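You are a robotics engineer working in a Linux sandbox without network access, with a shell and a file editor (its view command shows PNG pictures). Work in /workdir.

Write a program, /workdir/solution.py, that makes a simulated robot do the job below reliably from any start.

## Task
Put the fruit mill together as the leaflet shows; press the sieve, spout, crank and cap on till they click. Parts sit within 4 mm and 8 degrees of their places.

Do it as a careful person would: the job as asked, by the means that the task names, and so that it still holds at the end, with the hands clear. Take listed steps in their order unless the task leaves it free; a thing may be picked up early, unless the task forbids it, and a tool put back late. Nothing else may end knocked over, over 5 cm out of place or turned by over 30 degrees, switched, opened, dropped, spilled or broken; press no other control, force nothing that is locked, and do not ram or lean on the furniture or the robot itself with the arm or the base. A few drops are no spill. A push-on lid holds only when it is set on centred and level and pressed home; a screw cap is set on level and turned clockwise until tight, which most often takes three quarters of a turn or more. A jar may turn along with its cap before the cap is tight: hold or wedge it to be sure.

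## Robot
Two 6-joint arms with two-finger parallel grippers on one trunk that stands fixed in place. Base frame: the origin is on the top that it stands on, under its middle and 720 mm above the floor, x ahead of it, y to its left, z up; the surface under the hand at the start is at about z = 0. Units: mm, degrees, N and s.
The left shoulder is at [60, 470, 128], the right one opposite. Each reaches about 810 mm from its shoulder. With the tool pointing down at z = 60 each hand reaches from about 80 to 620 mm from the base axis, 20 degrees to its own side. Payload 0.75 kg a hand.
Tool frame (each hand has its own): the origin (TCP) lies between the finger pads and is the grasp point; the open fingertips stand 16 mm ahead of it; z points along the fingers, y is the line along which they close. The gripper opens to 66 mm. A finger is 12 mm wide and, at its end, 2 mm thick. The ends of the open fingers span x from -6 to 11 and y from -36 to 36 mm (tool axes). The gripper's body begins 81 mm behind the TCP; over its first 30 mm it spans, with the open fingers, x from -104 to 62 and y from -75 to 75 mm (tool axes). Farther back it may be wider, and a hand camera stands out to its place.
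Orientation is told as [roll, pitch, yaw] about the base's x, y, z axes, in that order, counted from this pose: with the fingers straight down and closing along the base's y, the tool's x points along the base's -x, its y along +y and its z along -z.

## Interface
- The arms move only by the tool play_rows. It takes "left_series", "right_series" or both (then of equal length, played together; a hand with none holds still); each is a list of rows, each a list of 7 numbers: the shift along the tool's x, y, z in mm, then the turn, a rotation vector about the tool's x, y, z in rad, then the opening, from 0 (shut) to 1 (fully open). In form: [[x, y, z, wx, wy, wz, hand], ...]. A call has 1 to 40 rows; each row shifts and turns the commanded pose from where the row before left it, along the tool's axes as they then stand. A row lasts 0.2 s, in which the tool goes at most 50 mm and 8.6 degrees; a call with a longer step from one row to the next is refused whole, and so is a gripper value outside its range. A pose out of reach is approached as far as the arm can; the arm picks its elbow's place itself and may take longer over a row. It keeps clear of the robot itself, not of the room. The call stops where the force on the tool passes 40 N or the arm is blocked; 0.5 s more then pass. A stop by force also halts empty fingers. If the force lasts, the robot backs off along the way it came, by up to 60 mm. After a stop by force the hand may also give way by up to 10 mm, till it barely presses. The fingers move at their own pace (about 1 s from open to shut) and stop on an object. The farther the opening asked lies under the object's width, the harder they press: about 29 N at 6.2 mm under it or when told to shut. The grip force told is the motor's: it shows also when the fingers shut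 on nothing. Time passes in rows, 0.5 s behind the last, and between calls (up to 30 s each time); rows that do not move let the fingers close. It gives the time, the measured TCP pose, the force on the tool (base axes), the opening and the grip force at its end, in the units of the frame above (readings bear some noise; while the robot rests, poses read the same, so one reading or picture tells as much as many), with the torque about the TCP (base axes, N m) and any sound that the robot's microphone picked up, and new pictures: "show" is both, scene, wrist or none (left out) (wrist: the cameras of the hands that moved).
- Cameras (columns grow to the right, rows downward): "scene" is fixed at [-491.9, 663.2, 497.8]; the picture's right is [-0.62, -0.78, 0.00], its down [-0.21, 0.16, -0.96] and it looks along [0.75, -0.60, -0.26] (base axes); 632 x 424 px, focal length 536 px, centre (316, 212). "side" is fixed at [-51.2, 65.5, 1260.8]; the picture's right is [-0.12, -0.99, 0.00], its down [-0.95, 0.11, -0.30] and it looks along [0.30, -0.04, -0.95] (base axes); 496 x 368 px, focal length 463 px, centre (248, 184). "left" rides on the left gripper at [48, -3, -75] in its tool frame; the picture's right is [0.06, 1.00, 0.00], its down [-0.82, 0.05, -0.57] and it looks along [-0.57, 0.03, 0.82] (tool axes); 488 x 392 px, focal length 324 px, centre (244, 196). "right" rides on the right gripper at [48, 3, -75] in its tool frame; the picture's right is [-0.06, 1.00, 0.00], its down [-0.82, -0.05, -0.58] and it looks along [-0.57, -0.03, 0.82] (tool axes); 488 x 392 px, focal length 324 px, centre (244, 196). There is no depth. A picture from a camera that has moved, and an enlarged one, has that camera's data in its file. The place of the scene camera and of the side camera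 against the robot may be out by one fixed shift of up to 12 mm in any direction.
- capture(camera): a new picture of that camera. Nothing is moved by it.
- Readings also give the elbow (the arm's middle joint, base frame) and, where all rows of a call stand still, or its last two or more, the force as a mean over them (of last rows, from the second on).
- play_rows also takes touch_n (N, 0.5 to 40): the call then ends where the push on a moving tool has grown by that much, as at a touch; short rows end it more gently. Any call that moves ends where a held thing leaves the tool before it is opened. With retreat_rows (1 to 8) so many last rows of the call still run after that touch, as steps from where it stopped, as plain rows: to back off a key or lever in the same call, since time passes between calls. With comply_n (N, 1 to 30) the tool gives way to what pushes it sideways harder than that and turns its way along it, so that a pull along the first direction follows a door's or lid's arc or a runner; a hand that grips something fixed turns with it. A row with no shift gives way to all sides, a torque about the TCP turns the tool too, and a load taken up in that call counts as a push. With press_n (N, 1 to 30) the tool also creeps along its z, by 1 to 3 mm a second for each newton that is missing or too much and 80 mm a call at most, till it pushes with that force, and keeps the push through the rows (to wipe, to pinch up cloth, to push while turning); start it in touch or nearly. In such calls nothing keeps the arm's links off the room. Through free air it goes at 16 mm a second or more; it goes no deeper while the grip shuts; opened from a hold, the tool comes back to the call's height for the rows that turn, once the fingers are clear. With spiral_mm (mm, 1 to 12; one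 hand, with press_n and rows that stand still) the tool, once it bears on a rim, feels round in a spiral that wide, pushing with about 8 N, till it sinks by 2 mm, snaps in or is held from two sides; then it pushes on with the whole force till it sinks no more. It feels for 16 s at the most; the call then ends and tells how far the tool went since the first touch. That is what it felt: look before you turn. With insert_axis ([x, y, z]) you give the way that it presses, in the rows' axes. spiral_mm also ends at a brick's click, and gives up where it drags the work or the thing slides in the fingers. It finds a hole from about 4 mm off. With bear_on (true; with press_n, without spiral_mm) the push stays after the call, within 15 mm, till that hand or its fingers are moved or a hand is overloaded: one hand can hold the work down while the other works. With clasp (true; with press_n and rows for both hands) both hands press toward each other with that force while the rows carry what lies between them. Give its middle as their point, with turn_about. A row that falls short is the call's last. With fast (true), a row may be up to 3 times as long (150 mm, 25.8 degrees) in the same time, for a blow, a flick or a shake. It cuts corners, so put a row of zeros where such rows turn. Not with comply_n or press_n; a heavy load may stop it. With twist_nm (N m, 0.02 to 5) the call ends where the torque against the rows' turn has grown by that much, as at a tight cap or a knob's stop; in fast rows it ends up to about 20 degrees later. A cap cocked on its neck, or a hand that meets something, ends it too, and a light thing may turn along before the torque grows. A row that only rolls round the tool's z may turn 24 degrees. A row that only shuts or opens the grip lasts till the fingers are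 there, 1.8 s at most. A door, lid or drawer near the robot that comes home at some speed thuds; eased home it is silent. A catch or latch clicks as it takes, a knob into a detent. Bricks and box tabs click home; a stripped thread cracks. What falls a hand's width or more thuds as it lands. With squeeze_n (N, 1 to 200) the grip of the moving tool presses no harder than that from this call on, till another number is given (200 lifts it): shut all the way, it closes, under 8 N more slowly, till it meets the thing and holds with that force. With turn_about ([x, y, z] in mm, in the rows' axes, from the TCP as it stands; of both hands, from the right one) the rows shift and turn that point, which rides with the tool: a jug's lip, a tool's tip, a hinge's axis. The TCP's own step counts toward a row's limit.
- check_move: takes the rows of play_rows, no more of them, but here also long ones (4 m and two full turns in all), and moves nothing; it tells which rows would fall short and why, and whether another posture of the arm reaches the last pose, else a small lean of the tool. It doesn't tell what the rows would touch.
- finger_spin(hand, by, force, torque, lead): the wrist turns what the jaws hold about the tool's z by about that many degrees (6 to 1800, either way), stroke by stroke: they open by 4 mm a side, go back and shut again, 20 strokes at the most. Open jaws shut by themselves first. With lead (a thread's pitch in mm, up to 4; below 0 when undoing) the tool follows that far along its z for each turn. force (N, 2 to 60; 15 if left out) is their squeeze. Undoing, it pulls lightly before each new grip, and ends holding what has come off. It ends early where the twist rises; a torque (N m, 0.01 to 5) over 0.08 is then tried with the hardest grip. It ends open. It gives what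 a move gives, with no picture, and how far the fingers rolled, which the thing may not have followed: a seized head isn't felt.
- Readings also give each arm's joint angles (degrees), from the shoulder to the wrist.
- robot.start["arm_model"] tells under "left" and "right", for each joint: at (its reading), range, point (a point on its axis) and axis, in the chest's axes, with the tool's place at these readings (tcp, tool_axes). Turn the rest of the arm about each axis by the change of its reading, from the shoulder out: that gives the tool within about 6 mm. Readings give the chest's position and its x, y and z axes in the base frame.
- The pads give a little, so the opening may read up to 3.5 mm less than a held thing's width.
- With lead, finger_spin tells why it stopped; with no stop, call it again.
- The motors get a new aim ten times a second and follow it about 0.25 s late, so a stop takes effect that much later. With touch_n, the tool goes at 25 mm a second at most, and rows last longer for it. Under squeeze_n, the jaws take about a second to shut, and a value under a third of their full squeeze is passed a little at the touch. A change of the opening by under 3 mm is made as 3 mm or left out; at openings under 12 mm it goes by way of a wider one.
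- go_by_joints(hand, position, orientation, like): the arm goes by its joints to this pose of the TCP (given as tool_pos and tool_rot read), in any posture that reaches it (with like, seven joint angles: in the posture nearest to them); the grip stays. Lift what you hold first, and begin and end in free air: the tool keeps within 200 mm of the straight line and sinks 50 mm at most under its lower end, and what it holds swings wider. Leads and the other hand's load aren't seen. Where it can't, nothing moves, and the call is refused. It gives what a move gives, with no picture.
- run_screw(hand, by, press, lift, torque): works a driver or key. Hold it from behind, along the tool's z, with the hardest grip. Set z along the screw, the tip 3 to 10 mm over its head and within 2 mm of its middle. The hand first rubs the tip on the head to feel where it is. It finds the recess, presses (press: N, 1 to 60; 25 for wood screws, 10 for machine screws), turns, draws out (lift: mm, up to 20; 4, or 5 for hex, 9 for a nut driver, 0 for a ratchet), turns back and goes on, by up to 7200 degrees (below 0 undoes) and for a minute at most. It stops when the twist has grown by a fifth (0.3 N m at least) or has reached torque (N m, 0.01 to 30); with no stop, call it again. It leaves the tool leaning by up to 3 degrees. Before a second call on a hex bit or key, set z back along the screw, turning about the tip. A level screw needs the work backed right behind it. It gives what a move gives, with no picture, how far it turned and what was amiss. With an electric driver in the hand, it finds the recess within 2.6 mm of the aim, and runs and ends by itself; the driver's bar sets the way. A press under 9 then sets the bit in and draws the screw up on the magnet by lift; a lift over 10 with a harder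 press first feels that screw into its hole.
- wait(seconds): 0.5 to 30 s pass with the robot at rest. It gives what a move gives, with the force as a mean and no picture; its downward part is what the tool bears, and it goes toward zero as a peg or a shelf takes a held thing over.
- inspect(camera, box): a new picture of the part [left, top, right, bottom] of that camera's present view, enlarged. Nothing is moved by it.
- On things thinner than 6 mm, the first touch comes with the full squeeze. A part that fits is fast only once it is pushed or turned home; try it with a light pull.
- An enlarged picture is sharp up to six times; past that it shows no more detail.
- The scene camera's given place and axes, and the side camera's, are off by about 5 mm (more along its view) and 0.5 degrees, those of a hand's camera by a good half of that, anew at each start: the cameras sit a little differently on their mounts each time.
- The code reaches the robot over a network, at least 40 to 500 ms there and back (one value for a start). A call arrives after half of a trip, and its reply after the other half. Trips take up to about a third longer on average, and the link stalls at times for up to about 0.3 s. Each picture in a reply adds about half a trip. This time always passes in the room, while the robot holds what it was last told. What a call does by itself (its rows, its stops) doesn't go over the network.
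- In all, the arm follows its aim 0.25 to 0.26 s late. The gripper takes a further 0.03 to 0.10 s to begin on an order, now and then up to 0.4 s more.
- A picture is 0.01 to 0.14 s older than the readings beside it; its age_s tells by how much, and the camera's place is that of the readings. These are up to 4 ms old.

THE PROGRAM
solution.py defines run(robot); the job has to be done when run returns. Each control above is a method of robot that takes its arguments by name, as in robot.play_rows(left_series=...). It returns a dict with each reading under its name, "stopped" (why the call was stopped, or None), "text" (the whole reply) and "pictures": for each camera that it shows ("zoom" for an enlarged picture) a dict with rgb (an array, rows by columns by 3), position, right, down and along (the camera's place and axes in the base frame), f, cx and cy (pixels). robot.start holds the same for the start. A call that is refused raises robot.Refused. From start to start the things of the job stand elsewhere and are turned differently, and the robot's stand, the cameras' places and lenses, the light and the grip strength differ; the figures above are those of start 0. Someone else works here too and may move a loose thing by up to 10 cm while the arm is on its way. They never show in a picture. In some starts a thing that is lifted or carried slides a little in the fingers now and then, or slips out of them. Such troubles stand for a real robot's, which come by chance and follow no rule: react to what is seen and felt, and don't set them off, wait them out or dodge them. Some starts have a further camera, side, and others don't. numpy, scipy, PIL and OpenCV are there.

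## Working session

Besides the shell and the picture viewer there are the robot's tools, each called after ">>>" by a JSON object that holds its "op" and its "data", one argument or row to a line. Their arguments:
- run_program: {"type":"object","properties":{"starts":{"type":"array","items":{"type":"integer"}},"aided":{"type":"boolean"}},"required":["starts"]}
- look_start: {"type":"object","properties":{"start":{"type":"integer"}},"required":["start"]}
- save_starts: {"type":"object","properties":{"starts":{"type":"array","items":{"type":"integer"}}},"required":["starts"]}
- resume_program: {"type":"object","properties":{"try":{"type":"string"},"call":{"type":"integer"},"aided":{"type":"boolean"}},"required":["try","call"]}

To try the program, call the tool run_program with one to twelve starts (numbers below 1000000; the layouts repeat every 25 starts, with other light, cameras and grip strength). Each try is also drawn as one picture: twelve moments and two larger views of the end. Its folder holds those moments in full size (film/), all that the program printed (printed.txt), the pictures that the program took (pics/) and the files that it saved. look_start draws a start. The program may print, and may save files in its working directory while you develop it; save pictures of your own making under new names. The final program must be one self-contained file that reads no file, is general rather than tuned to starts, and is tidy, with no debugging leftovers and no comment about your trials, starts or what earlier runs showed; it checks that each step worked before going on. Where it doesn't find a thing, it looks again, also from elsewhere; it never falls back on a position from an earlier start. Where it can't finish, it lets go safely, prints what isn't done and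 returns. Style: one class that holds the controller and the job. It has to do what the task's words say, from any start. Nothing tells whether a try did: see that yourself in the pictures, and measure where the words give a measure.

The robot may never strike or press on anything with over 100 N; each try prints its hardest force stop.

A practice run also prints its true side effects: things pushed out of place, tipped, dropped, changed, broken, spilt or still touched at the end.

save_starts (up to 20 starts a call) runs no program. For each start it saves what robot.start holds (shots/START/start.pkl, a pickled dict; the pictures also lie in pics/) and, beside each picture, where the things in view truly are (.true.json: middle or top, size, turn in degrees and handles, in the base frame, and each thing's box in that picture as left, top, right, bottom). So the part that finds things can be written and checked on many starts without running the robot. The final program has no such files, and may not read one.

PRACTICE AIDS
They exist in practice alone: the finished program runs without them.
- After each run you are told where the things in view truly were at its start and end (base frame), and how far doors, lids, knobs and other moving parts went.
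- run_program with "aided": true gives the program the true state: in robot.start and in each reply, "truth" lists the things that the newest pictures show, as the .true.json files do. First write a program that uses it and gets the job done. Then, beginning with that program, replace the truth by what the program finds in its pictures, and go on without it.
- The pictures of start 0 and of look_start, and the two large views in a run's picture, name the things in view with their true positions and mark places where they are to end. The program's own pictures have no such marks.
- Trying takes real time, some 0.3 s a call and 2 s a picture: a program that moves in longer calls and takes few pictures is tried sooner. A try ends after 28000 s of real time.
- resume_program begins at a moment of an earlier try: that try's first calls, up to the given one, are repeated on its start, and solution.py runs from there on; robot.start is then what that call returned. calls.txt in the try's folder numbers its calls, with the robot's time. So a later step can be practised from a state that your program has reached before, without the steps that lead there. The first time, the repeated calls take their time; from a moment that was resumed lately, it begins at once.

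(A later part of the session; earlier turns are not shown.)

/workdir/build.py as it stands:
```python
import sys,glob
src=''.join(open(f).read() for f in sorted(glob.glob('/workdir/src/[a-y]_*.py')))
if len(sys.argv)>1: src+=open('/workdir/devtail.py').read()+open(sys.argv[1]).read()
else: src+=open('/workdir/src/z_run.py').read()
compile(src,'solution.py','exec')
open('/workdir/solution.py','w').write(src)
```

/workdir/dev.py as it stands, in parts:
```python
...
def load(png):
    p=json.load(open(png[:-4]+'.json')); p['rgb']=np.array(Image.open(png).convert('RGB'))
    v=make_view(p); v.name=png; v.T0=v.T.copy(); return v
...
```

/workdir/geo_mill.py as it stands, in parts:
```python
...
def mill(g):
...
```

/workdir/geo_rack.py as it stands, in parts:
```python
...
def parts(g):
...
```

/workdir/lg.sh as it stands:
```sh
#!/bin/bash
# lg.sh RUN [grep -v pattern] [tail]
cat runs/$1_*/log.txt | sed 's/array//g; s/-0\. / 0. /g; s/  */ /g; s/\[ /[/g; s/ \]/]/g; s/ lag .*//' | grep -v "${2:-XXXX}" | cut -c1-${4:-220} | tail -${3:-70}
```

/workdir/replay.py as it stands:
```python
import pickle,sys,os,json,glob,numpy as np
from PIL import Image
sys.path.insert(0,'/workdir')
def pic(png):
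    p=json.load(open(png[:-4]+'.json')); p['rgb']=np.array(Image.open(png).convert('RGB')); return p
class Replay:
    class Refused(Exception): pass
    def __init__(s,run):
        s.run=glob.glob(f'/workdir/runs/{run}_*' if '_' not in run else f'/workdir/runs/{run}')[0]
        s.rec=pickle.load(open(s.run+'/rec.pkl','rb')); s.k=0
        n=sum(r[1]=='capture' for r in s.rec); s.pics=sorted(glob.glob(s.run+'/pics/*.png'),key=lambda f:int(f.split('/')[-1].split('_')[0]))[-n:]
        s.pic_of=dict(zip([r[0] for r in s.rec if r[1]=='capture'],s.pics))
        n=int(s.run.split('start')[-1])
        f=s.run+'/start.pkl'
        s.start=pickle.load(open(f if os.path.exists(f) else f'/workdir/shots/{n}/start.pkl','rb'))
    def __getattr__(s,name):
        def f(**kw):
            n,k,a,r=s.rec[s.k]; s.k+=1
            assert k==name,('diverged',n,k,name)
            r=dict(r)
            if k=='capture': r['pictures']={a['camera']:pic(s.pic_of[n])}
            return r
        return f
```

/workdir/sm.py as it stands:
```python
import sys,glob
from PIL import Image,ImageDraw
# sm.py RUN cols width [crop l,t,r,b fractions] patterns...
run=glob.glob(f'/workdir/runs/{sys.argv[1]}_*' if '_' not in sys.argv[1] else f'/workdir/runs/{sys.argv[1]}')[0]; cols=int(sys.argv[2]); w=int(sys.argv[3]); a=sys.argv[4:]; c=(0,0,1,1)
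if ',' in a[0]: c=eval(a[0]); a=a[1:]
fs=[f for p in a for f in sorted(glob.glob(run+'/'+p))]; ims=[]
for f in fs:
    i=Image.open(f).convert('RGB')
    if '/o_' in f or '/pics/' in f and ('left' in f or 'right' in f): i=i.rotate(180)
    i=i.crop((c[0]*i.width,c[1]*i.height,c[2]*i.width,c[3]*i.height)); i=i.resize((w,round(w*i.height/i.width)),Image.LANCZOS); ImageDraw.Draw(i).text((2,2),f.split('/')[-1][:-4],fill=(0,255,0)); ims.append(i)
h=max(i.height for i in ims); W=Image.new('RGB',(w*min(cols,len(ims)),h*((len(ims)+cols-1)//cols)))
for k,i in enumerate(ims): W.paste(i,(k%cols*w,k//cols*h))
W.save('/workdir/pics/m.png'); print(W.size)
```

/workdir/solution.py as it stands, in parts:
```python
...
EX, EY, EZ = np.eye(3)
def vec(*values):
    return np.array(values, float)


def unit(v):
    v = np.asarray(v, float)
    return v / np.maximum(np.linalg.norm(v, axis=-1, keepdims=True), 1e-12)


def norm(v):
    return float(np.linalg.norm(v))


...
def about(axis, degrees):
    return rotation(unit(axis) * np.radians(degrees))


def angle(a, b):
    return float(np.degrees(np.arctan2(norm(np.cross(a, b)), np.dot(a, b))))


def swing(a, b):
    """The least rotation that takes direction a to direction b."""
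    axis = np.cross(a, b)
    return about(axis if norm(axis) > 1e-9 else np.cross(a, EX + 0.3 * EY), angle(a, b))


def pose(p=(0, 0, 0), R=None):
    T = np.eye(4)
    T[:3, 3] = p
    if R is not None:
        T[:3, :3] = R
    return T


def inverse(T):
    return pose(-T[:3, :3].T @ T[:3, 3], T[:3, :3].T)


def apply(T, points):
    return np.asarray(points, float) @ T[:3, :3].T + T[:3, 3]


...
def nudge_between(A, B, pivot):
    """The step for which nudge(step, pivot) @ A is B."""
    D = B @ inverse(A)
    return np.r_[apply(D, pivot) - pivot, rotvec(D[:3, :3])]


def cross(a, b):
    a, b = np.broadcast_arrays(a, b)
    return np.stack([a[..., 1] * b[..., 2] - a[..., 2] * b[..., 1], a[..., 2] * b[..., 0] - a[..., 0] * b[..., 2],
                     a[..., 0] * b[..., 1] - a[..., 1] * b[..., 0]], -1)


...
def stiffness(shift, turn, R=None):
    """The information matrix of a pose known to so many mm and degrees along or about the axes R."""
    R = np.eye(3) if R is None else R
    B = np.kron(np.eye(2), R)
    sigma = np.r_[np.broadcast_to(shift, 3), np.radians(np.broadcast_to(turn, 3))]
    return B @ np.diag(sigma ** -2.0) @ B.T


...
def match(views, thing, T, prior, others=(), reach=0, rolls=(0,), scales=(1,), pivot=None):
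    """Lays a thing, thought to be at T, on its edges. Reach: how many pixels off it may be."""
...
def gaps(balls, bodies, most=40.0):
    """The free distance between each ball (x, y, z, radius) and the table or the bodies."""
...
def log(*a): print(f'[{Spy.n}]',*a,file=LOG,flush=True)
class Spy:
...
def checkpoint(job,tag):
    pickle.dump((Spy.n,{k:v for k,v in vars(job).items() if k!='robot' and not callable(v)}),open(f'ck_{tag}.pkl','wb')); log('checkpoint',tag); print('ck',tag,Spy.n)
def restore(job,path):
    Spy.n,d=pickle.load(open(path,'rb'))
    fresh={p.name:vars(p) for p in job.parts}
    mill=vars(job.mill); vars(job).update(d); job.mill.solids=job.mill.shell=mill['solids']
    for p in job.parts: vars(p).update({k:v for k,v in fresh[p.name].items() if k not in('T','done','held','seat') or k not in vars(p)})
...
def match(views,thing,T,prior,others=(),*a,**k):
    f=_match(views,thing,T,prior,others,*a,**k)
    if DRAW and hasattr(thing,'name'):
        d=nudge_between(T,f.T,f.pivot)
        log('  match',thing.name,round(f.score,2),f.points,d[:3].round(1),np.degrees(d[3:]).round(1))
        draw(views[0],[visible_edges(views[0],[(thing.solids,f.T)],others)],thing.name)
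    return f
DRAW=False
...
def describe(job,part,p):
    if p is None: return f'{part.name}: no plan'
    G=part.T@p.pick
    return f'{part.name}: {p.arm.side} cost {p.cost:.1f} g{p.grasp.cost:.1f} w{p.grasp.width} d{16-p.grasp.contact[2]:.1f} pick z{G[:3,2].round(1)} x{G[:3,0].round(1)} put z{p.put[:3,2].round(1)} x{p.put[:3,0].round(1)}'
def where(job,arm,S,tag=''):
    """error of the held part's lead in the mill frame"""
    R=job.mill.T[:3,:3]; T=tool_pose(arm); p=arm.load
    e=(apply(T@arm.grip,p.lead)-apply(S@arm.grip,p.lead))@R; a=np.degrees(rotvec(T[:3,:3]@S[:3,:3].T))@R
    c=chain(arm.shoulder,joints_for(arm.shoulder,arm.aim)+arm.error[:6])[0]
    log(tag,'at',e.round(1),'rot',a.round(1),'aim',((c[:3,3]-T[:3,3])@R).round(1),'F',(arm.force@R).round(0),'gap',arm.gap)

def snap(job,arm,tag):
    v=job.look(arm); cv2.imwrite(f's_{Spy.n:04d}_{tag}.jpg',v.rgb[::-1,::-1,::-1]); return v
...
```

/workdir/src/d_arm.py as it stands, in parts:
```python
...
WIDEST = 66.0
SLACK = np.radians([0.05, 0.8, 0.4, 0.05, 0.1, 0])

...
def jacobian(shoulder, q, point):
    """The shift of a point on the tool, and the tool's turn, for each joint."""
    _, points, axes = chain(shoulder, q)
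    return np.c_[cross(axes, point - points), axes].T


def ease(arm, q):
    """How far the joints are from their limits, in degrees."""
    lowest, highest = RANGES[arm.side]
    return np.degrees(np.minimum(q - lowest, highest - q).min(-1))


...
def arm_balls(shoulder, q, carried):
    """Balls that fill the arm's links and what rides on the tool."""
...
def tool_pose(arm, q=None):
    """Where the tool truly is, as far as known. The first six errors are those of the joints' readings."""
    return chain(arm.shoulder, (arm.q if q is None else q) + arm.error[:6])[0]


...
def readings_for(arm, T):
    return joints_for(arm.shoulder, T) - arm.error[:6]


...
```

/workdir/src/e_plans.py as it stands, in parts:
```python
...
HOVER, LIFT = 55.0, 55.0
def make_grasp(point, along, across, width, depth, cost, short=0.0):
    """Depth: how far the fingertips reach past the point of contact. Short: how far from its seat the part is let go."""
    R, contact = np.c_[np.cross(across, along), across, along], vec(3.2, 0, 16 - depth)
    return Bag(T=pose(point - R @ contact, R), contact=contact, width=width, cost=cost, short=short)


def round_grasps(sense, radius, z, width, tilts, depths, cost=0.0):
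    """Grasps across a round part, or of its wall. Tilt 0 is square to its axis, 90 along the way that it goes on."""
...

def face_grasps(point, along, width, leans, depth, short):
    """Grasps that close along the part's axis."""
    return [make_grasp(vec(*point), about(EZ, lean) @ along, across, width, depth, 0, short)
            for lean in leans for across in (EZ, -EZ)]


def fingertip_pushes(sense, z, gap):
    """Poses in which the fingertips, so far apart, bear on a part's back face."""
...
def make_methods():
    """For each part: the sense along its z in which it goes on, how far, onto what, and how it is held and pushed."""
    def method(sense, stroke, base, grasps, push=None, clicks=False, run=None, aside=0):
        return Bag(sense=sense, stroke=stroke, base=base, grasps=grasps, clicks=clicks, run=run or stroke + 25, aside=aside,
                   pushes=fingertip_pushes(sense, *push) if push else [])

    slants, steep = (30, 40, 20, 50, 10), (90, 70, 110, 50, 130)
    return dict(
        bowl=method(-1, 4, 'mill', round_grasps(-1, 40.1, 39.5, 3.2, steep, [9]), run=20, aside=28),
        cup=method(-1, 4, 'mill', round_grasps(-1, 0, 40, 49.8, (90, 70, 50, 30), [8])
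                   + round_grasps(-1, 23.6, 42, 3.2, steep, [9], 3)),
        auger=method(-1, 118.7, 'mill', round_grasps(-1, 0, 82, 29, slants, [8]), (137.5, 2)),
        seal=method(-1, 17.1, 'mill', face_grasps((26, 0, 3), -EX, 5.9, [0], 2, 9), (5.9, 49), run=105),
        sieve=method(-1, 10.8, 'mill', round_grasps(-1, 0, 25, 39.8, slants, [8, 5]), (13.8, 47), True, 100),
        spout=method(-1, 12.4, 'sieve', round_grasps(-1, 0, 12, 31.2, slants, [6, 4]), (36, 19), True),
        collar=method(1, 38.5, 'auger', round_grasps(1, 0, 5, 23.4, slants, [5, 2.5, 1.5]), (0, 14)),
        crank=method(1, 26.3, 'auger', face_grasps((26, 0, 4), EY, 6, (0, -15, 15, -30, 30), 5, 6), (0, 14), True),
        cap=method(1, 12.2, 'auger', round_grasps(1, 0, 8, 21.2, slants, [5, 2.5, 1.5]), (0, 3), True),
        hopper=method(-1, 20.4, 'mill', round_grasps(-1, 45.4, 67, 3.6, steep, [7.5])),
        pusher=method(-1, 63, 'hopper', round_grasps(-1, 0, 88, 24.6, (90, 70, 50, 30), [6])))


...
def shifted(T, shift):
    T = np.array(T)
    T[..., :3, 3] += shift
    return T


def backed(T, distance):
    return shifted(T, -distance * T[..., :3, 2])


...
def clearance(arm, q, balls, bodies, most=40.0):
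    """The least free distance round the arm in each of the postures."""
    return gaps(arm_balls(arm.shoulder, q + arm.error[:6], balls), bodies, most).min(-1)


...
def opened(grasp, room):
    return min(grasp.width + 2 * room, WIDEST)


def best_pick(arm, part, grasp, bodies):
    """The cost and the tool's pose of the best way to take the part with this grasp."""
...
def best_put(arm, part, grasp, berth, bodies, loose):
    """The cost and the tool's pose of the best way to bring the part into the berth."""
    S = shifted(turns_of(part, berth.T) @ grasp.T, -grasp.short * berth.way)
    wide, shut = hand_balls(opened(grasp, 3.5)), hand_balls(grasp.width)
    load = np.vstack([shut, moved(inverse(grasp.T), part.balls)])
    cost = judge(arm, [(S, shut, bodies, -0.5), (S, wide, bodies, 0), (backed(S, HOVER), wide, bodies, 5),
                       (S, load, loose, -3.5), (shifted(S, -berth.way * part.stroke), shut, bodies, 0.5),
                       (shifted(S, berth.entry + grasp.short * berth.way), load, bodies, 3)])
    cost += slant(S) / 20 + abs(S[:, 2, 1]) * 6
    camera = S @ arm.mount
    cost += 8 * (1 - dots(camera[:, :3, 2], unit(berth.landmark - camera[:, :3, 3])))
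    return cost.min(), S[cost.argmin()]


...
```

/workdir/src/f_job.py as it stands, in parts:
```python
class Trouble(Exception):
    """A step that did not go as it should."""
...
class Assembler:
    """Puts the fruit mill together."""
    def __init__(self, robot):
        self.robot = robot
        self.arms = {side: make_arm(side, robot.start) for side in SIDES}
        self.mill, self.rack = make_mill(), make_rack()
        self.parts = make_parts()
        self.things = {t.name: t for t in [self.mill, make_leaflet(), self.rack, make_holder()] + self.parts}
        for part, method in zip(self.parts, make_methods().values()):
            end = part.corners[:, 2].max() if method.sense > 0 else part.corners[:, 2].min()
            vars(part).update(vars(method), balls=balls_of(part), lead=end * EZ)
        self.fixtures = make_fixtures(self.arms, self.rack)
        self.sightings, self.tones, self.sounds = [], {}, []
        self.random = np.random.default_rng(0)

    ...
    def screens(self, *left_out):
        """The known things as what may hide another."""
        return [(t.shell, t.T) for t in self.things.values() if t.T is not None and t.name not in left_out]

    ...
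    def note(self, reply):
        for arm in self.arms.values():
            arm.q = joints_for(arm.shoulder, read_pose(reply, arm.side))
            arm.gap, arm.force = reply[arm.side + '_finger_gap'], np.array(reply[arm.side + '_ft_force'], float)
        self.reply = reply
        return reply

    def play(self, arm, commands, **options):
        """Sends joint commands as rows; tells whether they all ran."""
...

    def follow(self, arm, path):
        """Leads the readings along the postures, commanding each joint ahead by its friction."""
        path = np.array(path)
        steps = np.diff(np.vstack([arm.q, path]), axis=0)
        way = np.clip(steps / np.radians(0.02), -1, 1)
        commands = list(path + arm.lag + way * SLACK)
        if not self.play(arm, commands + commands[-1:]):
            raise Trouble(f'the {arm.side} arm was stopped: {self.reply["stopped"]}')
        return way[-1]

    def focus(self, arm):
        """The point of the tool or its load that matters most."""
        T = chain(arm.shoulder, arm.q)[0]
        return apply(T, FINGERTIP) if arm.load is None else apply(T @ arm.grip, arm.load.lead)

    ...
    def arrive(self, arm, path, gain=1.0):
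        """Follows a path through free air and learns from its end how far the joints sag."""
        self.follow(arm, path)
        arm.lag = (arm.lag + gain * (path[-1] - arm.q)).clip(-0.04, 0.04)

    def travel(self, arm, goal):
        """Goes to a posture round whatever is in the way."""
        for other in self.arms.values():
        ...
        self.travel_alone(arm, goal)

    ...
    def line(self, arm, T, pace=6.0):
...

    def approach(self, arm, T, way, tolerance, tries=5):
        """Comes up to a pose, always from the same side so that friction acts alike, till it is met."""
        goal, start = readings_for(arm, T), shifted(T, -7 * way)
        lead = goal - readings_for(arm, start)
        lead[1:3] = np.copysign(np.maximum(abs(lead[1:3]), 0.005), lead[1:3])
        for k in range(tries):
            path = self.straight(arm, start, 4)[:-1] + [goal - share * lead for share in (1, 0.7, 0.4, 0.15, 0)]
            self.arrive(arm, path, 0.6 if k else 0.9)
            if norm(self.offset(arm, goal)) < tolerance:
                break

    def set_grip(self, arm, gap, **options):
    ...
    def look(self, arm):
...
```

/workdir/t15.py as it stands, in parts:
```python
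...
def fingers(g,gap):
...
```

```bash
cd /workdir && python3 - <<'E'
s=open('src/f_job.py').read()
s=s.replace('''    def follow(self, arm, path):
        """Leads the readings along the postures, commanding each joint ahead by its friction."""
''','''    def command(self, arm, commands):
        if not self.play(arm, commands):
            raise Trouble(f'the {arm.side} arm was stopped: {self.reply["stopped"]}')

    def follow(self, arm, path, shake=False):
        """Leads the readings along the postures, commanding each joint ahead by its friction."""
''')
s=s.replace('''        if not self.play(arm, commands + commands[-1:]):
            raise Trouble(f'the {arm.side} arm was stopped: {self.reply["stopped"]}')
        return way[-1]
''','''        self.command(arm, commands + [commands[-1] + shake * SHAKE, commands[-1]])

    def press(self, arm, T, way, force):
        """Pushes toward a pose with about this force, winding up each joint by its share; then lets up."""
        goal = readings_for(arm, T)
        wind = jacobian(arm.shoulder, goal, self.focus(arm))[:3].T @ (force * way) / STIFFNESS
        loaded = [goal + arm.lag + share * wind + np.sign(wind) * SLACK for share in np.linspace(0.15, 1, 7)]
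        self.command(arm, loaded + loaded[-1:])
        reached = tool_pose(arm)
        self.command(arm, [arm.q + arm.lag + share * wind for share in (0.6, 0.3, 0)])
        return reached
''')
s=s.replace("        self.follow(arm, path)\n        arm.lag","        self.follow(arm, path, True)\n        arm.lag")
s=s.replace("0.6 if k else 0.9","0.5 if k else 0.9")
s=s.replace("        self.reply = reply\n","        self.reply = reply\n        self.clicks += 'click' in reply['text']\n")
s=s.replace("self.sightings, self.tones, self.sounds = [], {}, []","self.sightings, self.tones, self.clicks = [], {}, 0")
open('src/f_job.py','w').write(s)
s=open('src/d_arm.py').read()
s=s.replace("SLACK = np.radians([0.05, 0.8, 0.4, 0.05, 0.1, 0])","""SLACK = np.radians([0.05, 0.8, 0.4, 0.05, 0.1, 0])  # how far friction keeps each joint behind its command
STIFFNESS = vec(2.3, 2.8, 4.5, 0.8, 1.5, 0.4) * np.degrees(1000)  # N mm / rad
SHAKE = np.radians([0, 0, 0, 0, 0, 1.5])  # a flick of the wrist makes the motors take up a small change of aim""")
open('src/d_arm.py','w').write(s)
s=open('src/e_plans.py').read()
s=s.replace("width=width, cost=cost, short=short)","width=width, cost=cost, short=short, soft=False)")
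s=s.replace("(shifted(S, -berth.way * part.stroke), shut, bodies, 0.5)","(shifted(S, -berth.way * berth.stroke), shut, bodies, 0.5)")
s=s.replace('''def face_grasps(''','''def soft_grasps(grasps):
    """Grasps that squash the part."""
    return [Bag(**{**vars(grasp), 'soft': True}) for grasp in grasps]


def face_grasps(''')
s=s.replace("run=None, aside=0):","run=None, aside=0, carries=()):").replace("pushes=fingertip_pushes(sense, *push) if push else [])","pushes=fingertip_pushes(sense, *push) if push else [], carries=list(carries))")
s=s.replace("(5.9, 49), run=105),","(5.9, 49), run=45,\n                    carries=soft_grasps(round_grasps(-1, 0, 3, 55.6, slants, [6, 4]))),")
open('src/e_plans.py','w').write(s)
E
cat > src/g_job.py <<'E'

    # ------------------------------------------------------------ planning
    def plan(self, part, berth, grasps, left_out=()):
        """The best arm, grasp and tool poses to take the part and bring it into the berth, or None."""
        bodies = self.bodies(part.name, *left_out)
        loose = self.bodies(part.name, 'mill', *left_out, *(p.name for p in self.parts if p.done))
        best = Bag(cost=np.inf)
        for grasp in sorted(grasps, key=lambda g: g.cost):
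            for arm in self.arms.values():
                cost = grasp.cost + (arm.side == 'left')
                if cost < best.cost:
                    taking, G = best_pick(arm, part, grasp, bodies)
                    if cost + taking < best.cost:
                        putting, S = best_put(arm, part, grasp, berth, bodies, loose)
                        if cost + taking + putting < best.cost:
                            best = Bag(cost=cost + taking + putting, arm=arm, grasp=grasp, pick=inverse(part.T) @ G,
                                       put=S, berth=berth)
        return best if np.isfinite(best.cost) else None

    def berth(self, part):
        """A part's place on the mill, the way in which it goes on and the offset at which that way begins."""
        T = self.mill.T @ part.place
        way = part.sense * T[:3, 2]
        return Bag(T=T, way=way, stroke=part.stroke, entry=part.aside * self.mill.T[:3, 0] - part.run * way,
                   landmark=apply(self.mill.T, vec(10, 0, 70)))

    def perch(self, part):
        """The place on the auger's tip where the seal hangs to be taken by its wall."""
        berth = self.berth(part)
        berth.T, berth.stroke, berth.entry = shifted(berth.T, -58 * berth.way), 28, -50 * berth.way
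        return berth

    # ------------------------------------------------------------ taking a part
    def racked(self, part):
        if part.cradle is None or part.T is None:
            return False
        step = nudge_between(self.rack.T @ part.cradle, part.T, part.T[:3, 3])
        return norm(step[:3]) < 8 and angle(part.T[:3, 2], self.rack.T[:3, 0]) < 6

    def move_rack(self, T):
        for part in self.parts:
            if self.racked(part):
                part.T = T @ inverse(self.rack.T) @ part.T
        self.rack.T = T

    def observe(self, view, part, reach):
        """Corrects the place of a resting part by one view."""
        prior = stiffness((8, 8, 1.5), (1, 1, 1 if abs(part.T[2, 2]) > 0.95 else 6))
        if part.T[2, 3] > 70:
            prior = stiffness((2, 2, 6), (5, 5, 10), part.T[:3, :3])
        if self.racked(part):
            found = match([view], self.rack, self.rack.T, stiffness((8, 8, 2), (0.5, 0.5, 2)), self.screens('rack'), reach,
                          pivot=part.T[:3, 3])
            if found.score > 0.15:
                self.move_rack(found.T)
                prior, reach = stiffness((1, 1, 3), (1.5, 1.5, 5), part.T[:3, :3]), min(reach, 8)
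        found = match([view], part, part.T, prior, self.screens(part.name), reach)
        if found.score < 0.15:
            raise Trouble(f'the {part.name} is not where it was seen')
        part.T = found.T

    def take(self, part, plan):
        arm, grasp = plan.arm, plan.grasp
        self.set_grip(arm, opened(grasp, 9))
        self.travel(arm, readings_for(arm, backed(part.T @ plan.pick, HOVER)))
        for reach, distance, tolerance in ((25, 24, 1.5), (8, 0, 0.8)):
            self.observe(self.look(arm), part, reach)
            G = part.T @ plan.pick
            self.approach(arm, backed(G, distance), G[:3, 2], tolerance, 8)
        start = tool_pose(arm)
        self.set_grip(arm, 0, squeeze_n=4 if grasp.soft else 200)
        arm.load, arm.grip, arm.grasp = part, inverse(plan.pick), grasp
        arm.grip[[0, 2], 3] = (inverse(start) @ part.T)[[0, 2], 3]
        part.T = None

    def check_load(self, arm, view, reach=0):
        """Measures how the part lies in the fingers."""
        tool, part = tool_pose(arm, view.q), arm.load
        if arm.grasp.soft:
            return
        found = match([view], part, tool @ arm.grip, stiffness((3, 0.6, 3), (2, 8, 2), tool[:3, :3]), self.screens(), reach,
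                      pivot=apply(tool, arm.grasp.contact))
        if found.score < 0.12:
            raise Trouble(f'the {part.name} is not in the fingers')
        arm.grip = inverse(tool) @ found.T

    # ------------------------------------------------------------ putting a part on
    def sight_seat(self, arm, part, view, reach):
        """The shift from where the part's seat is thought to be to where this view has it."""
        held = [] if arm.load is None else [(part.shell, tool_pose(arm, view.q) @ arm.grip)]
        mouth = apply(self.mill.T @ part.place, part.lead - part.sense * part.stroke * EZ)
        found = match([view], self.mill, self.mill.T, stiffness(2.5, 0.4), self.screens('mill') + held, reach, pivot=mouth)
        shift = found.pivot - mouth if found.score > 0.15 else np.zeros(3)
        base = self.things[part.base]
        if base is not self.mill:
            T = shifted(base.T, shift)
            found = match([view], base, T, stiffness(0.7, 0.7), self.screens(base.name) + held, pivot=mouth + shift)
            if found.score > 0.15:
                shift = apply(found.T @ inverse(self.mill.T @ base.place), mouth) - mouth
        return shift

    def tool_for(self, arm, seat, like):
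        """The tool's pose, near to 'like', that lays the held part on the seat."""
        part = like @ arm.grip
        return pose(seat[:3, 3], swing(part[:3, 2], seat[:3, 2]) @ part[:3, :3]) @ inverse(arm.grip)

    def aim(self, arm, plan, reach):
        """Looks at the held part and its seat; gives the tool's pose for the seated part."""
        view = self.look(arm)
        self.check_load(arm, view, reach)
        return self.tool_for(arm, shifted(plan.berth.T, self.sight_seat(arm, arm.load, view, reach)), plan.put)

    def line_up(self, plan):
        """Brings the held part before its seat; gives the tool's pose for the seated part."""
        arm, berth = plan.arm, plan.berth
        self.approach(arm, shifted(self.aim(arm, plan, 12), -berth.way * (berth.stroke + 9)), berth.way, 1.5)
        return self.aim(arm, plan, 0)

    def engage(self, plan, S):
        """Tries the held part on, a little differently each time, till it goes in."""
        arm, way, stroke = plan.arm, plan.berth.way, plan.berth.stroke
        across = unit(np.cross(way, EX + 0.3 * EZ))
        for k in range(45):
            if k % 5 == 4:
                S = self.aim(arm, plan, 0)
            mouth = shifted(S, about(way, 137.5 * k) @ across * 0.45 * np.sqrt(k % 23) - stroke * way)
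            self.approach(arm, shifted(mouth, -3.5 * way), way, 0.8, 4)
            self.line(arm, shifted(mouth, 6.5 * way), 2)
            gone = (tool_pose(arm)[:3, 3] - mouth[:3, 3]) @ way
            log('  peck', k, round(gone, 1), ((tool_pose(arm)[:3, 3] - S[:3, 3]) @ plan.berth.T[:3, :2]).round(1), (arm.force @ plan.berth.T[:3, :3]).round(0))
            if gone > 4:
                return shifted(mouth, stroke * way)
        raise Trouble(f'the {arm.load.name} does not go on')

    def let_go(self, arm):
        part, T = arm.load, tool_pose(arm)
        part.T, arm.load = T @ arm.grip, None
        self.set_grip(arm, opened(arm.grasp, 3.5), squeeze_n=200)
        self.line(arm, backed(T, HOVER), 6)
E
cat > x5.py <<'E'
def main(job):
    global DRAW
    restore(job,'/workdir/runs/019_start4/ck_auger.pkl'); DRAW=True
    part=job.parts[3]; job.parts[2].T=job.mill.T@job.parts[2].place
    b=job.perch(part); p=job.plan(part,b,part.carries); log(describe(job,part,p)); arm=p.arm
    job.take(part,p); job.line(arm,shifted(tool_pose(arm),LIFT*EZ))
    job.travel(arm,readings_for(arm,shifted(p.put,b.entry)))
    S=job.line_up(p); snap(job,arm,'before')
    job.approach(arm,shifted(S,-b.way*30),b.way,0.8)
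    job.line(arm,shifted(S,-b.way*4),3); where(job,arm,S); snap(job,arm,'on')
    job.let_go(arm); v=snap(job,arm,'hung')
    part.T=shifted(b.T,-13*EZ); job.observe(v,part,20); log(apply(inverse(job.mill.T),part.T[:3,3]),part.T[:3,2]@job.mill.T[:3,:3])
    checkpoint(job,'hung')
    b=job.berth(part); p=job.plan(part,b,part.grasps); log(describe(job,part,p)); arm=p.arm
    job.take(part,p); snap(job,arm,'pinched')
    job.line(arm,shifted(job.tool_for(arm,b.T,p.put),-b.way*45),3)
    S=job.line_up(p); snap(job,arm,'lined'); job.S=S; job.p=p
    checkpoint(job,'lined')
E
python3 build.py x5.py && cat > t25.py <<'E'
from replay import *
os.chdir('/tmp'); exec(open('/workdir/solution.py').read())
j=Assembler(Spy(Replay('016'))); restore(j,'/tmp/j4.pkl')
J=judge
def dbg(arm,st):
    c=np.array([np.where(ease(arm,readings_for(arm,T))>1,clearance(arm,readings_for(arm,T),b,bo)-l,-99) for T,b,bo,l in st]); k=c.min(0).argmax()
    q=readings_for(arm,st[c[:,k].argmin()][0][k]); B=arm_balls(arm.shoulder,q+arm.error[:6],st[c[:,k].argmin()][1]); w=gaps(B,st[c[:,k].argmin()][2]).argmin()
    print('    ',arm.side,c[:,k].round(1),B[w].round(1),w); return J(arm,st)
for part in j.parts:
    if part.name=='seal':
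        b=j.perch(part); print(describe(j,part,j.plan(part,b,part.carries))); part.T=shifted(b.T,-13*EZ)
    t=time.time(); b=j.berth(part); seat=b.T; p=j.plan(part,b,part.grasps); print(describe(j,part,p).replace('-0. ',' 0. '),round(time.time()-t,1))
    if part.name in sys.argv[1:]:
        judge=dbg; arm=j.arms['left' if part.sense>0 else 'right']
        for g in [g for g in sorted(part.grasps,key=lambda g:g.cost) if g.contact[2]==max(h.contact[2] for h in part.grasps)][:1]:
            best_pick(arm,part,g,j.bodies(part.name)); best_put(arm,part,g,b,j.bodies(part.name),j.bodies(part.name,'mill',*(p.name for p in j.parts if p.done)))
        judge=J
    part.T=seat; part.done=True
E
python3 t25.py seal | sed -n 4,7p
```

```text
seal: right cost 3.1 g0.0 w55.6 d6.0 pick z[ 0.   0.5 -0.9] x[-0.1 -0.9 -0.5] put z[ 0.   0.5 -0.9] x[-0.  -0.9 -0.5]
seal: right cost 9.1 g0.0 w5.9 d2.0 pick z[ 0.6  0.  -0.8] x[ 0.8  0.   0.6] put z[ 0.3  0.  -0.9] x[ 0.9  0.   0.3] 0.0
     right [ 5.8  3.8 17.8 35.  35. ] [ 339.8 -265.   111.1    0.9] 7
     right [ 1.5  1.  30.2 43.5  6.6  2.6] [ 369.8 -221.6  125.7    0.9] 5
```

>>> {"op": "resume_program", "data": {
  "try": "019_start4",
  "call": 184
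}}

```text
start 4: the program ran to its end; ended at 398 s after 48 calls; force stops 0; side effects: mill seal is still touched; picture: runs/027_start4/film.png
truly, at the start (base frame, mm): pulp bowl middle [256.0, -447.0, 24.0], turned 40.0 degrees; peel cup middle [472.0, -374.0, 26.0], turned -40.0 degrees; auger middle [228.0, 12.0, 40.0], turned -100.0 degrees; mill seal middle [404.0, 73.0, 40.0], turned -17.0 degrees; brass collar middle [385.0, 19.0, 40.0], turned -129.0 degrees; hopper middle [206.0, -304.0, 37.0], turned -111.0 degrees; pusher middle [490.0, -277.0, 49.0], turned 127.0 degrees; cone sieve middle [312.0, 56.0, 40.0], turned 84.0 degrees; peel spout middle [304.0, -45.0, 40.0], turned 84.0 degrees; crank middle [431.0, -59.0, 41.0], turned -4.0 degrees; crank cap middle [465.0, 23.0, 40.0], turned 89.0 degrees; leaflet middle [634.0, 502.0, 133.0], turned -90.0 degrees; press handle middle [415.0, 312.0, 17.0], turned -90.0 degrees; hopper holder middle [425.0, -505.0, 11.0], turned -90.0 degrees; drain disc middle [330.0, 322.0, 13.0], turned -90.0 degrees; washer middle [245.0, 332.0, 19.0], turned -90.0 degrees
truly, at the end (base frame, mm): pulp bowl middle [356.0, -266.0, 32.0], turned 93.0 degrees; peel cup middle [357.0, -343.0, 34.0], turned -50.0 degrees; auger middle [355.0, -205.0, 104.0], turned -88.0 degrees; mill seal middle [357.0, -242.0, 104.0], turned 1.0 degrees; brass collar middle [385.0, 19.0, 40.0], turned 154.0 degrees; hopper middle [206.0, -304.0, 37.0], turned -111.0 degrees; pusher middle [490.0, -277.0, 49.0], turned 127.0 degrees; cone sieve middle [312.0, 56.0, 40.0], turned 85.0 degrees; peel spout middle [304.0, -45.0, 40.0], turned 85.0 degrees; crank middle [431.0, -59.0, 41.0], turned -5.0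 degrees; crank cap middle [465.0, 23.0, 40.0], turned 86.0 degrees; drying rack middle [356.0, 1.0, 17.0], turned -94.0 degrees; leaflet middle [634.0, -210.0, 133.0], turned -90.0 degrees; hopper holder middle [425.0, -505.0, 11.0], turned -90.0 degrees; washer middle [245.0, 332.0, 19.0], turned -90.0 degrees; drain disc middle [330.0, 322.0, 13.0], turned -90.0 degrees
ck hung 210
ck lined 232
calls 232 real 43
```

```bash
cd /workdir && ./lg.sh 027; python3 sm.py 027 3 460 's_*'
```

```text
[184] seal: right cost 3.1 g0.0 w55.6 d6.0 pick z[0. 0.5 -0.9] x[-0.1 -0.9 -0.5] put z[0. 0.5 -0.9] x[0. -0.9 -0.5]
[185] grip 66.0 -> 65.6 0.1
[187] match rack 0.42 92 [-0.3 -0.2 0.] [0. 0.1 0.]
[187] match seal 0.49 202 [0.2 0. -0.4] [-0.3 0. -0.1]
[192] approach 3.9/4.6 0.8/1.6 1.5/0.7 1.8/-0.7 0.7/-0.1
[193] match rack 0.38 87 [-0.3 -0.4 0.1] [0. 0.1 0.]
[193] match seal 0.47 201 [0.4 0.4 -0.3] [0.1 0. -0.1]
[194] approach 0.8/-0.1
[195] grip 0 -> 27.1 3.9
[198] match mill 0.32 502 [0.3 -1.3 0.6] [0. 0. -0.1]
[199] approach 0.5/1.1
[200] match mill 0.33 503 [0.2 -1. 0.7] [0. 0. -0.1]
[205] approach 0.9/-0.4 1.0/0.1 1.5/-0.3 0.5/0.5
[206] at [3.1 0.6 0.] rot [0.5 -0.1 0.4] aim [-0.2 -1.8 1.4] F [1. -5. -1.] gap 53.8
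[208] grip 62.6 -> 62.8 0.1
[210] match seal 0.34 242 [0.3 -6.3 1.3] [0.1 0.1 0.3]
[210] [99.18 0.24 93.16] [1. 0. -0.]
[210] checkpoint hung
[210] seal: right cost 8.2 g0.0 w5.9 d2.0 pick z[-0.5 0. -0.9] x[0.9 0. -0.5] put z[0.3 0. -0.9] x[0.9 0. 0.3]
[211] grip 23.9 -> 23.8 0.0
[213] match seal 0.41 150 [0.1 -0.4 0.3] [1.9 0. 2.7]
[215] approach 1.2/-3.3 0.5/-0.8
[216] match seal 0.35 145 [1.6 2. -0.7] [3.1 0.3 -2.4]
[224] approach 0.9/0.4 1.0/0.7 1.1/2.1 1.4/3.3 0.9/0.9 1.0/-0.3 0.2/1.7 0.9/-0.9
[225] grip 0 -> 4.9 29.3
[228] match seal 0.57 39 [0.2 0.1 -0.9] [0.4 0.3 0.3]
[228] match mill 0.41 346 [1. -0.8 0.7] [0.1 0. -0.2]
[230] approach 3.1/3.5 1.0/-0.6
[231] match seal 0.51 38 [0.1 0. -0.3] [0.3 0.1 -0.2]
[231] match mill 0.37 378 [0.9 -1. 0.3] [0.1 0. -0.2]
[232] checkpoint lined
(1380, 740)
```

View /workdir/pics/m.png

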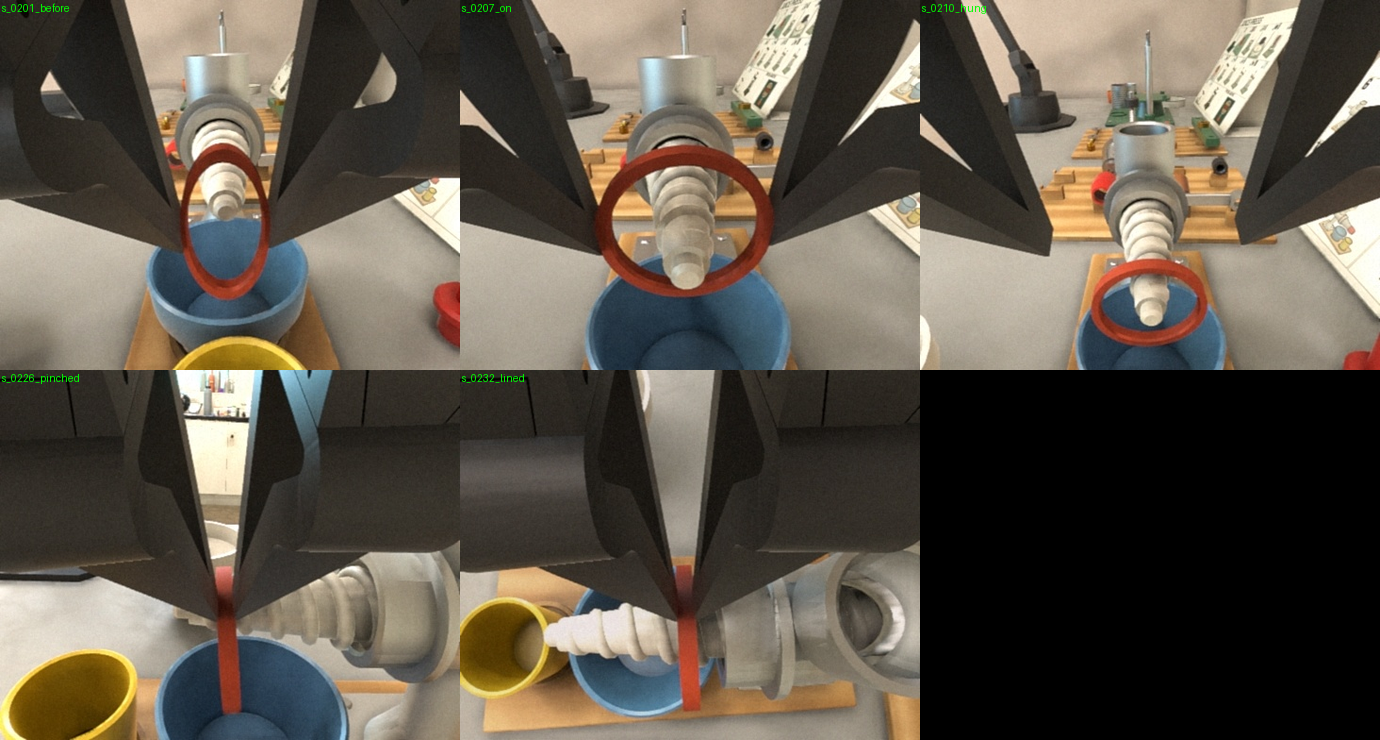

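```bash
cd /workdir && python3 - <<'E'
import pickle
for n,k,a,r in pickle.load(open('runs/027_start4/rec.pkl','rb')):
    if 194<n<209 and k!='capture': print(n,r['time'],r['right_finger_gap'],r['right_gripper_force'],r['right_tool_pos'])
E
python3 - <<'E'
s=open('/workdir/src/e_plans.py').read()
s=s.replace('''    """Grasps that squash the part."""
    return [Bag(**{**vars(grasp), 'soft': True}) for grasp in grasps]''','''    """Light grasps by the fingers' leading corners; they squash the part till something is put through it."""
    return [Bag(**{**vars(g), 'soft': True, 'short': 1.5, 'T': shifted(g.T, 3 * g.T[:3, 0] * np.sign(g.T[2, 0]))})
            for g in grasps]''')
s=s.replace('''seal=method(-1, 17.1, 'mill', face_grasps((26, 0, 3), -EX, 5.9, [0], 2, 9), (5.9, 49), run=45,
                    carries=soft_grasps(round_grasps(-1, 0, 3, 55.6, slants, [6, 4]))),''','''seal=method(-1, 17.1, 'mill', soft_grasps(round_grasps(-1, 0, 3, 55.6, slants, [4])), (5.9, 49), run=105),''')
open('/workdir/src/e_plans.py','w').write(s)
s=open('/workdir/src/g_job.py').read()
s=s.replace("        if arm.grasp.soft:\n","        if arm.grasp.soft and arm.gap < arm.grasp.width - 5:\n")
open('/workdir/src/g_job.py','w').write(s)
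E
cat > x5.py <<'E'
def main(job):
    global DRAW
    restore(job,'/workdir/runs/019_start4/ck_auger.pkl'); DRAW=True
    part=job.parts[3]; job.parts[2].T=job.mill.T@job.parts[2].place
    b=job.berth(part); p=job.plan(part,b,part.grasps); log(describe(job,part,p)); arm=p.arm
    job.take(part,p); job.line(arm,shifted(tool_pose(arm),LIFT*EZ)); snap(job,arm,'held')
    job.travel(arm,readings_for(arm,shifted(p.put,b.entry)))
    S=job.aim(arm,p,12); job.approach(arm,shifted(S,-b.way*92),b.way,1.5)
    for d in (80,70,60,50,40): job.line(arm,shifted(S,-b.way*d),3); where(job,arm,S,d)
    S=job.line_up(p); snap(job,arm,'before')
    job.approach(arm,shifted(S,-b.way*20.5+0.5*EZ),b.way,0.6,8)
    for d in (10,1.5): job.line(arm,shifted(S,-b.way*d+0.5*EZ),2); where(job,arm,S,d); snap(job,arm,f'on{d}')
    job.let_go(arm); v=snap(job,arm,'after')
    job.observe(v,part,10); log(apply(inverse(job.mill.T),part.T[:3,3]),part.T[:3,2]@job.mill.T[:3,:3]); part.done=True
    checkpoint(job,'seal')
    part=job.parts[4]
    b=job.berth(part); p=job.plan(part,b,part.grasps); log(describe(job,part,p)); arm=p.arm
    job.take(part,p); job.line(arm,shifted(tool_pose(arm),LIFT*EZ)); job.check_load(arm,job.look(arm),12)
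    job.travel(arm,readings_for(arm,shifted(job.tool_for(arm,b.T,p.put),b.entry)))
    S=job.aim(arm,p,12); job.approach(arm,shifted(S,-b.way*88),b.way,1.5)
    S=job.line_up(p); snap(job,arm,'lined'); job.S=S; job.p=p
    checkpoint(job,'lined')
E
python3 build.py x5.py; sed -i "/if part.name=='seal':/,+1d" t25.py; python3 t25.py seal | sed -n 4,6p
```

```text
195 324.6 27.1 3.9 [405.2, 68.7, 53.6]
196 327.6 27.1 4.1 [404.1, 68.8, 95.3]
197 333.5 27.1 4.2 [357.9, -323.5, 120.7]
199 335.8 27.1 3.8 [357.5, -315.2, 119.9]
202 338.1 27.1 3.5 [358.6, -306.4, 119.7]
203 340.4 27.1 3.7 [358.6, -306.9, 119.4]
204 342.6 27.1 3.5 [356.3, -306.5, 119.1]
205 344.8 27.1 3.8 [358.0, -307.3, 120.0]
206 348.1 53.8 4.1 [357.9, -279.9, 119.7]
208 351.1 62.8 0.1 [357.5, -280.0, 119.9]
seal: right cost 4.4 g0.0 w55.6 d4.0 pick z[ 0.   0.5 -0.9] x[-0.1 -0.9 -0.5] put z[ 0.   0.5 -0.9] x[ 0.  -0.9 -0.5] 0.1
     right [ 9.5  4.9  8.5 26.3 35. ] [374.5  73.1  44.5   0.9] 0
     right [ 1.6  4.  29.  27.2  4.8 16.3] [ 376.9 -218.8   84.8    0.9] 1
```

>>> {"op": "resume_program", "data": {
  "try": "019_start4",
  "call": 184
}}

```text
start 4: the program ran to its end; ended at 447 s after 71 calls; force stops 0; side effects: mill screen is still touched; picture: runs/028_start4/film.png
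truly, at the start (base frame, mm): pulp bowl middle [256.0, -447.0, 24.0], turned 40.0 degrees; peel cup middle [472.0, -374.0, 26.0], turned -40.0 degrees; auger middle [228.0, 12.0, 40.0], turned -100.0 degrees; mill seal middle [404.0, 73.0, 40.0], turned -17.0 degrees; brass collar middle [385.0, 19.0, 40.0], turned -129.0 degrees; hopper middle [206.0, -304.0, 37.0], turned -111.0 degrees; pusher middle [490.0, -277.0, 49.0], turned 127.0 degrees; cone sieve middle [312.0, 56.0, 40.0], turned 84.0 degrees; peel spout middle [304.0, -45.0, 40.0], turned 84.0 degrees; crank middle [431.0, -59.0, 41.0], turned -4.0 degrees; crank cap middle [465.0, 23.0, 40.0], turned 89.0 degrees; leaflet middle [634.0, 502.0, 133.0], turned -90.0 degrees; press handle middle [415.0, 312.0, 17.0], turned -90.0 degrees; hopper holder middle [425.0, -505.0, 11.0], turned -90.0 degrees; drain disc middle [330.0, 322.0, 13.0], turned -90.0 degrees; washer middle [245.0, 332.0, 19.0], turned -90.0 degrees
truly, at the end (base frame, mm): pulp bowl middle [356.0, -266.0, 32.0], turned 93.0 degrees; peel cup middle [357.0, -343.0, 34.0], turned -50.0 degrees; auger middle [355.0, -205.0, 104.0], turned -94.0 degrees; mill seal middle [355.0, -219.0, 104.0], turned 13.0 degrees; brass collar middle [384.0, 19.0, 40.0], turned 69.0 degrees; hopper middle [206.0, -304.0, 37.0], turned -111.0 degrees; pusher middle [490.0, -277.0, 49.0], turned 127.0 degrees; cone sieve middle [356.0, -284.0, 105.0], turned 74.0 degrees; peel spout middle [304.0, -45.0, 40.0], turned 86.0 degrees; crank middle [431.0, -59.0, 41.0], turned -4.0 degrees; crank cap middle [465.0, 22.0, 40.0], turned -94.0 degrees; hopper holder middle [425.0, -505.0, 11.0], turned -90.0 degrees; leaflet middle [634.0, -210.0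, 133.0], turned -90.0 degrees; drying rack middle [356.0, 1.0, 17.0], turned -94.0 degrees; washer middle [245.0, 332.0, 19.0], turned -90.0 degrees; drain disc middle [330.0, 322.0, 13.0], turned -90.0 degrees
ck seal 232
ck lined 255
calls 255 real 57
```

```bash
cd /workdir && ./lg.sh 028 rack; python3 sm.py 028 3 400 's_*'
```

```text
[184] seal: right cost 4.4 g0.0 w55.6 d4.0 pick z[0. 0.5 -0.9] x[-0.1 -0.9 -0.5] put z[0. 0.5 -0.9] x[0. -0.9 -0.5]
[185] grip 66.0 -> 65.6 0.1
[187] match seal 0.5 202 [0.2 0. -0.4] [-0.3 0. 0.]
[192] approach 2.0/0.7 3.5/-2.5 2.5/-1.3 2.2/1.6 0.9/0.0
[193] match seal 0.48 201 [0.4 0.4 -0.4] [0.2 0. -0.1]
[200] approach 2.1/2.3 0.7/-0.7 2.3/-2.1 0.6/-1.0 0.6/1.6 2.3/1.0 0.4/0.2
[201] grip 0 -> 27.0 4.2
[205] match mill 0.33 500 [0.4 -1.4 0.5] [0.1 0. -0.1]
[207] approach 1.7/0.3 0.4/0.2
[208] 80 at [79.8 1.4 0.] rot [0.2 -0.1 0.3] aim [-1. -2. 0.4] F [1. -6. -2.] gap 52.9
[209] 70 at [70.6 -0.9 0.9] rot [-0.1 -0.1 0.5] aim [-1.7 0.2 -0.5] F [3. -7. -1.] gap 53.8
[210] 60 at [61.3 -1.6 -0.2] rot [0.1 -0.2 0.7] aim [-2.4 0.8 0.6] F [2. -8. -0.] gap 53.8
[211] 50 at [50.7 -0.6 -0.1] rot [0.2 -0.2 0.5] aim [-1.8 -0.1 0.6] F [4. -7. -2.] gap 53.8
[212] 40 at [41.8 -0.1 0.2] rot [0.2 -0.2 0.6] aim [-2.9 -0.8 0.2] F [2. -7. -1.] gap 53.8
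[213] match seal 0.46 195 [0.1 0.1 0.2] [2.4 0.1 -0.6]
[213] match mill 0.28 423 [0.6 -1.9 1.] [0.4 -0.1 -0.1]
[215] approach 0.5/1.5 0.3/-0.5
[216] match seal 0.44 182 [0. 0. 0.] [0.1 0. -0.1]
[216] match mill 0.3 415 [0.3 -0.7 0.1] [-0.1 -0.1 -0.1]
[225] approach 1.1/0.3 0.8/0.5 1.5/0.5 1.1/-0.2 1.7/-1.1 1.3/0.9 0.4/0.8 1.0/-0.3
[226] 10 at [10.5 -1.1 -0.6] rot [-0.1 -0.1 0.2] aim [-3.2 -0.7 1.6] F [4. -6. 0.] gap 53.8
[228] 1.5 at [2.4 -1.3 1.4] rot [0. -0.1 0.1] aim [-3.7 -0.5 -0.4] F [6. -6. -1.] gap 53.8
[230] grip 62.6 -> 62.8 0.0
[232] match seal 0.52 145 [0.6 0.4 -1.7] [1.2 3. 0.1]
[232] [38.22 -0.07 104.25] [1. 0. -0.02]
[232] checkpoint seal
[232] sieve: right cost 3.1 g0.0 w39.8 d8.0 pick z[0. 0.5 -0.9] x[-0.1 -0.9 -0.5] put z[0. 0.5 -0.9] x[0. -0.9 -0.5]
[233] grip 57.8 -> 57.8 0.1
[235] match sieve 0.41 241 [0.1 -0.1 0.] [-0.3 0. -0.1]
[239] approach 1.8/0.5 1.9/-1.1 1.3/-1.0 0.5/0.2
[240] match sieve 0.42 220 [-1. 1.6 -1.] [-0.2 0. 0.1]
[243] approach 1.4/-0.6 2.0/-1.4 0.3/-0.5
[244] grip 0 -> 38.9 30.2
[246] match sieve 0.33 179 [0. 0.2 -0.1] [0.2 0. -0.5]
[248] match sieve 0.4 178 [0.1 -0.4 -0.1] [-0.2 0. 0.]
[248] match mill 0.33 340 [0.5 -1.2 1.] [0.1 0. -0.1]
[250] approach 1.9/-0.2 0.9/0.0
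[251] match sieve 0.39 178 [0. -0.1 0.] [0. 0. 0.]
[251] match mill 0.33 337 [0.4 -1.4 0.7] [0. 0. -0.]
[253] approach 2.2/0.6 0.1/-0.1
[254] match sieve 0.42 179 [0. 0. 0.1] [0.1 0. 0.]
[254] match mill 0.29 239 [0.4 -1.2 0.3] [0. 0. -0.1]
[255] checkpoint lined
(1200, 642)
```

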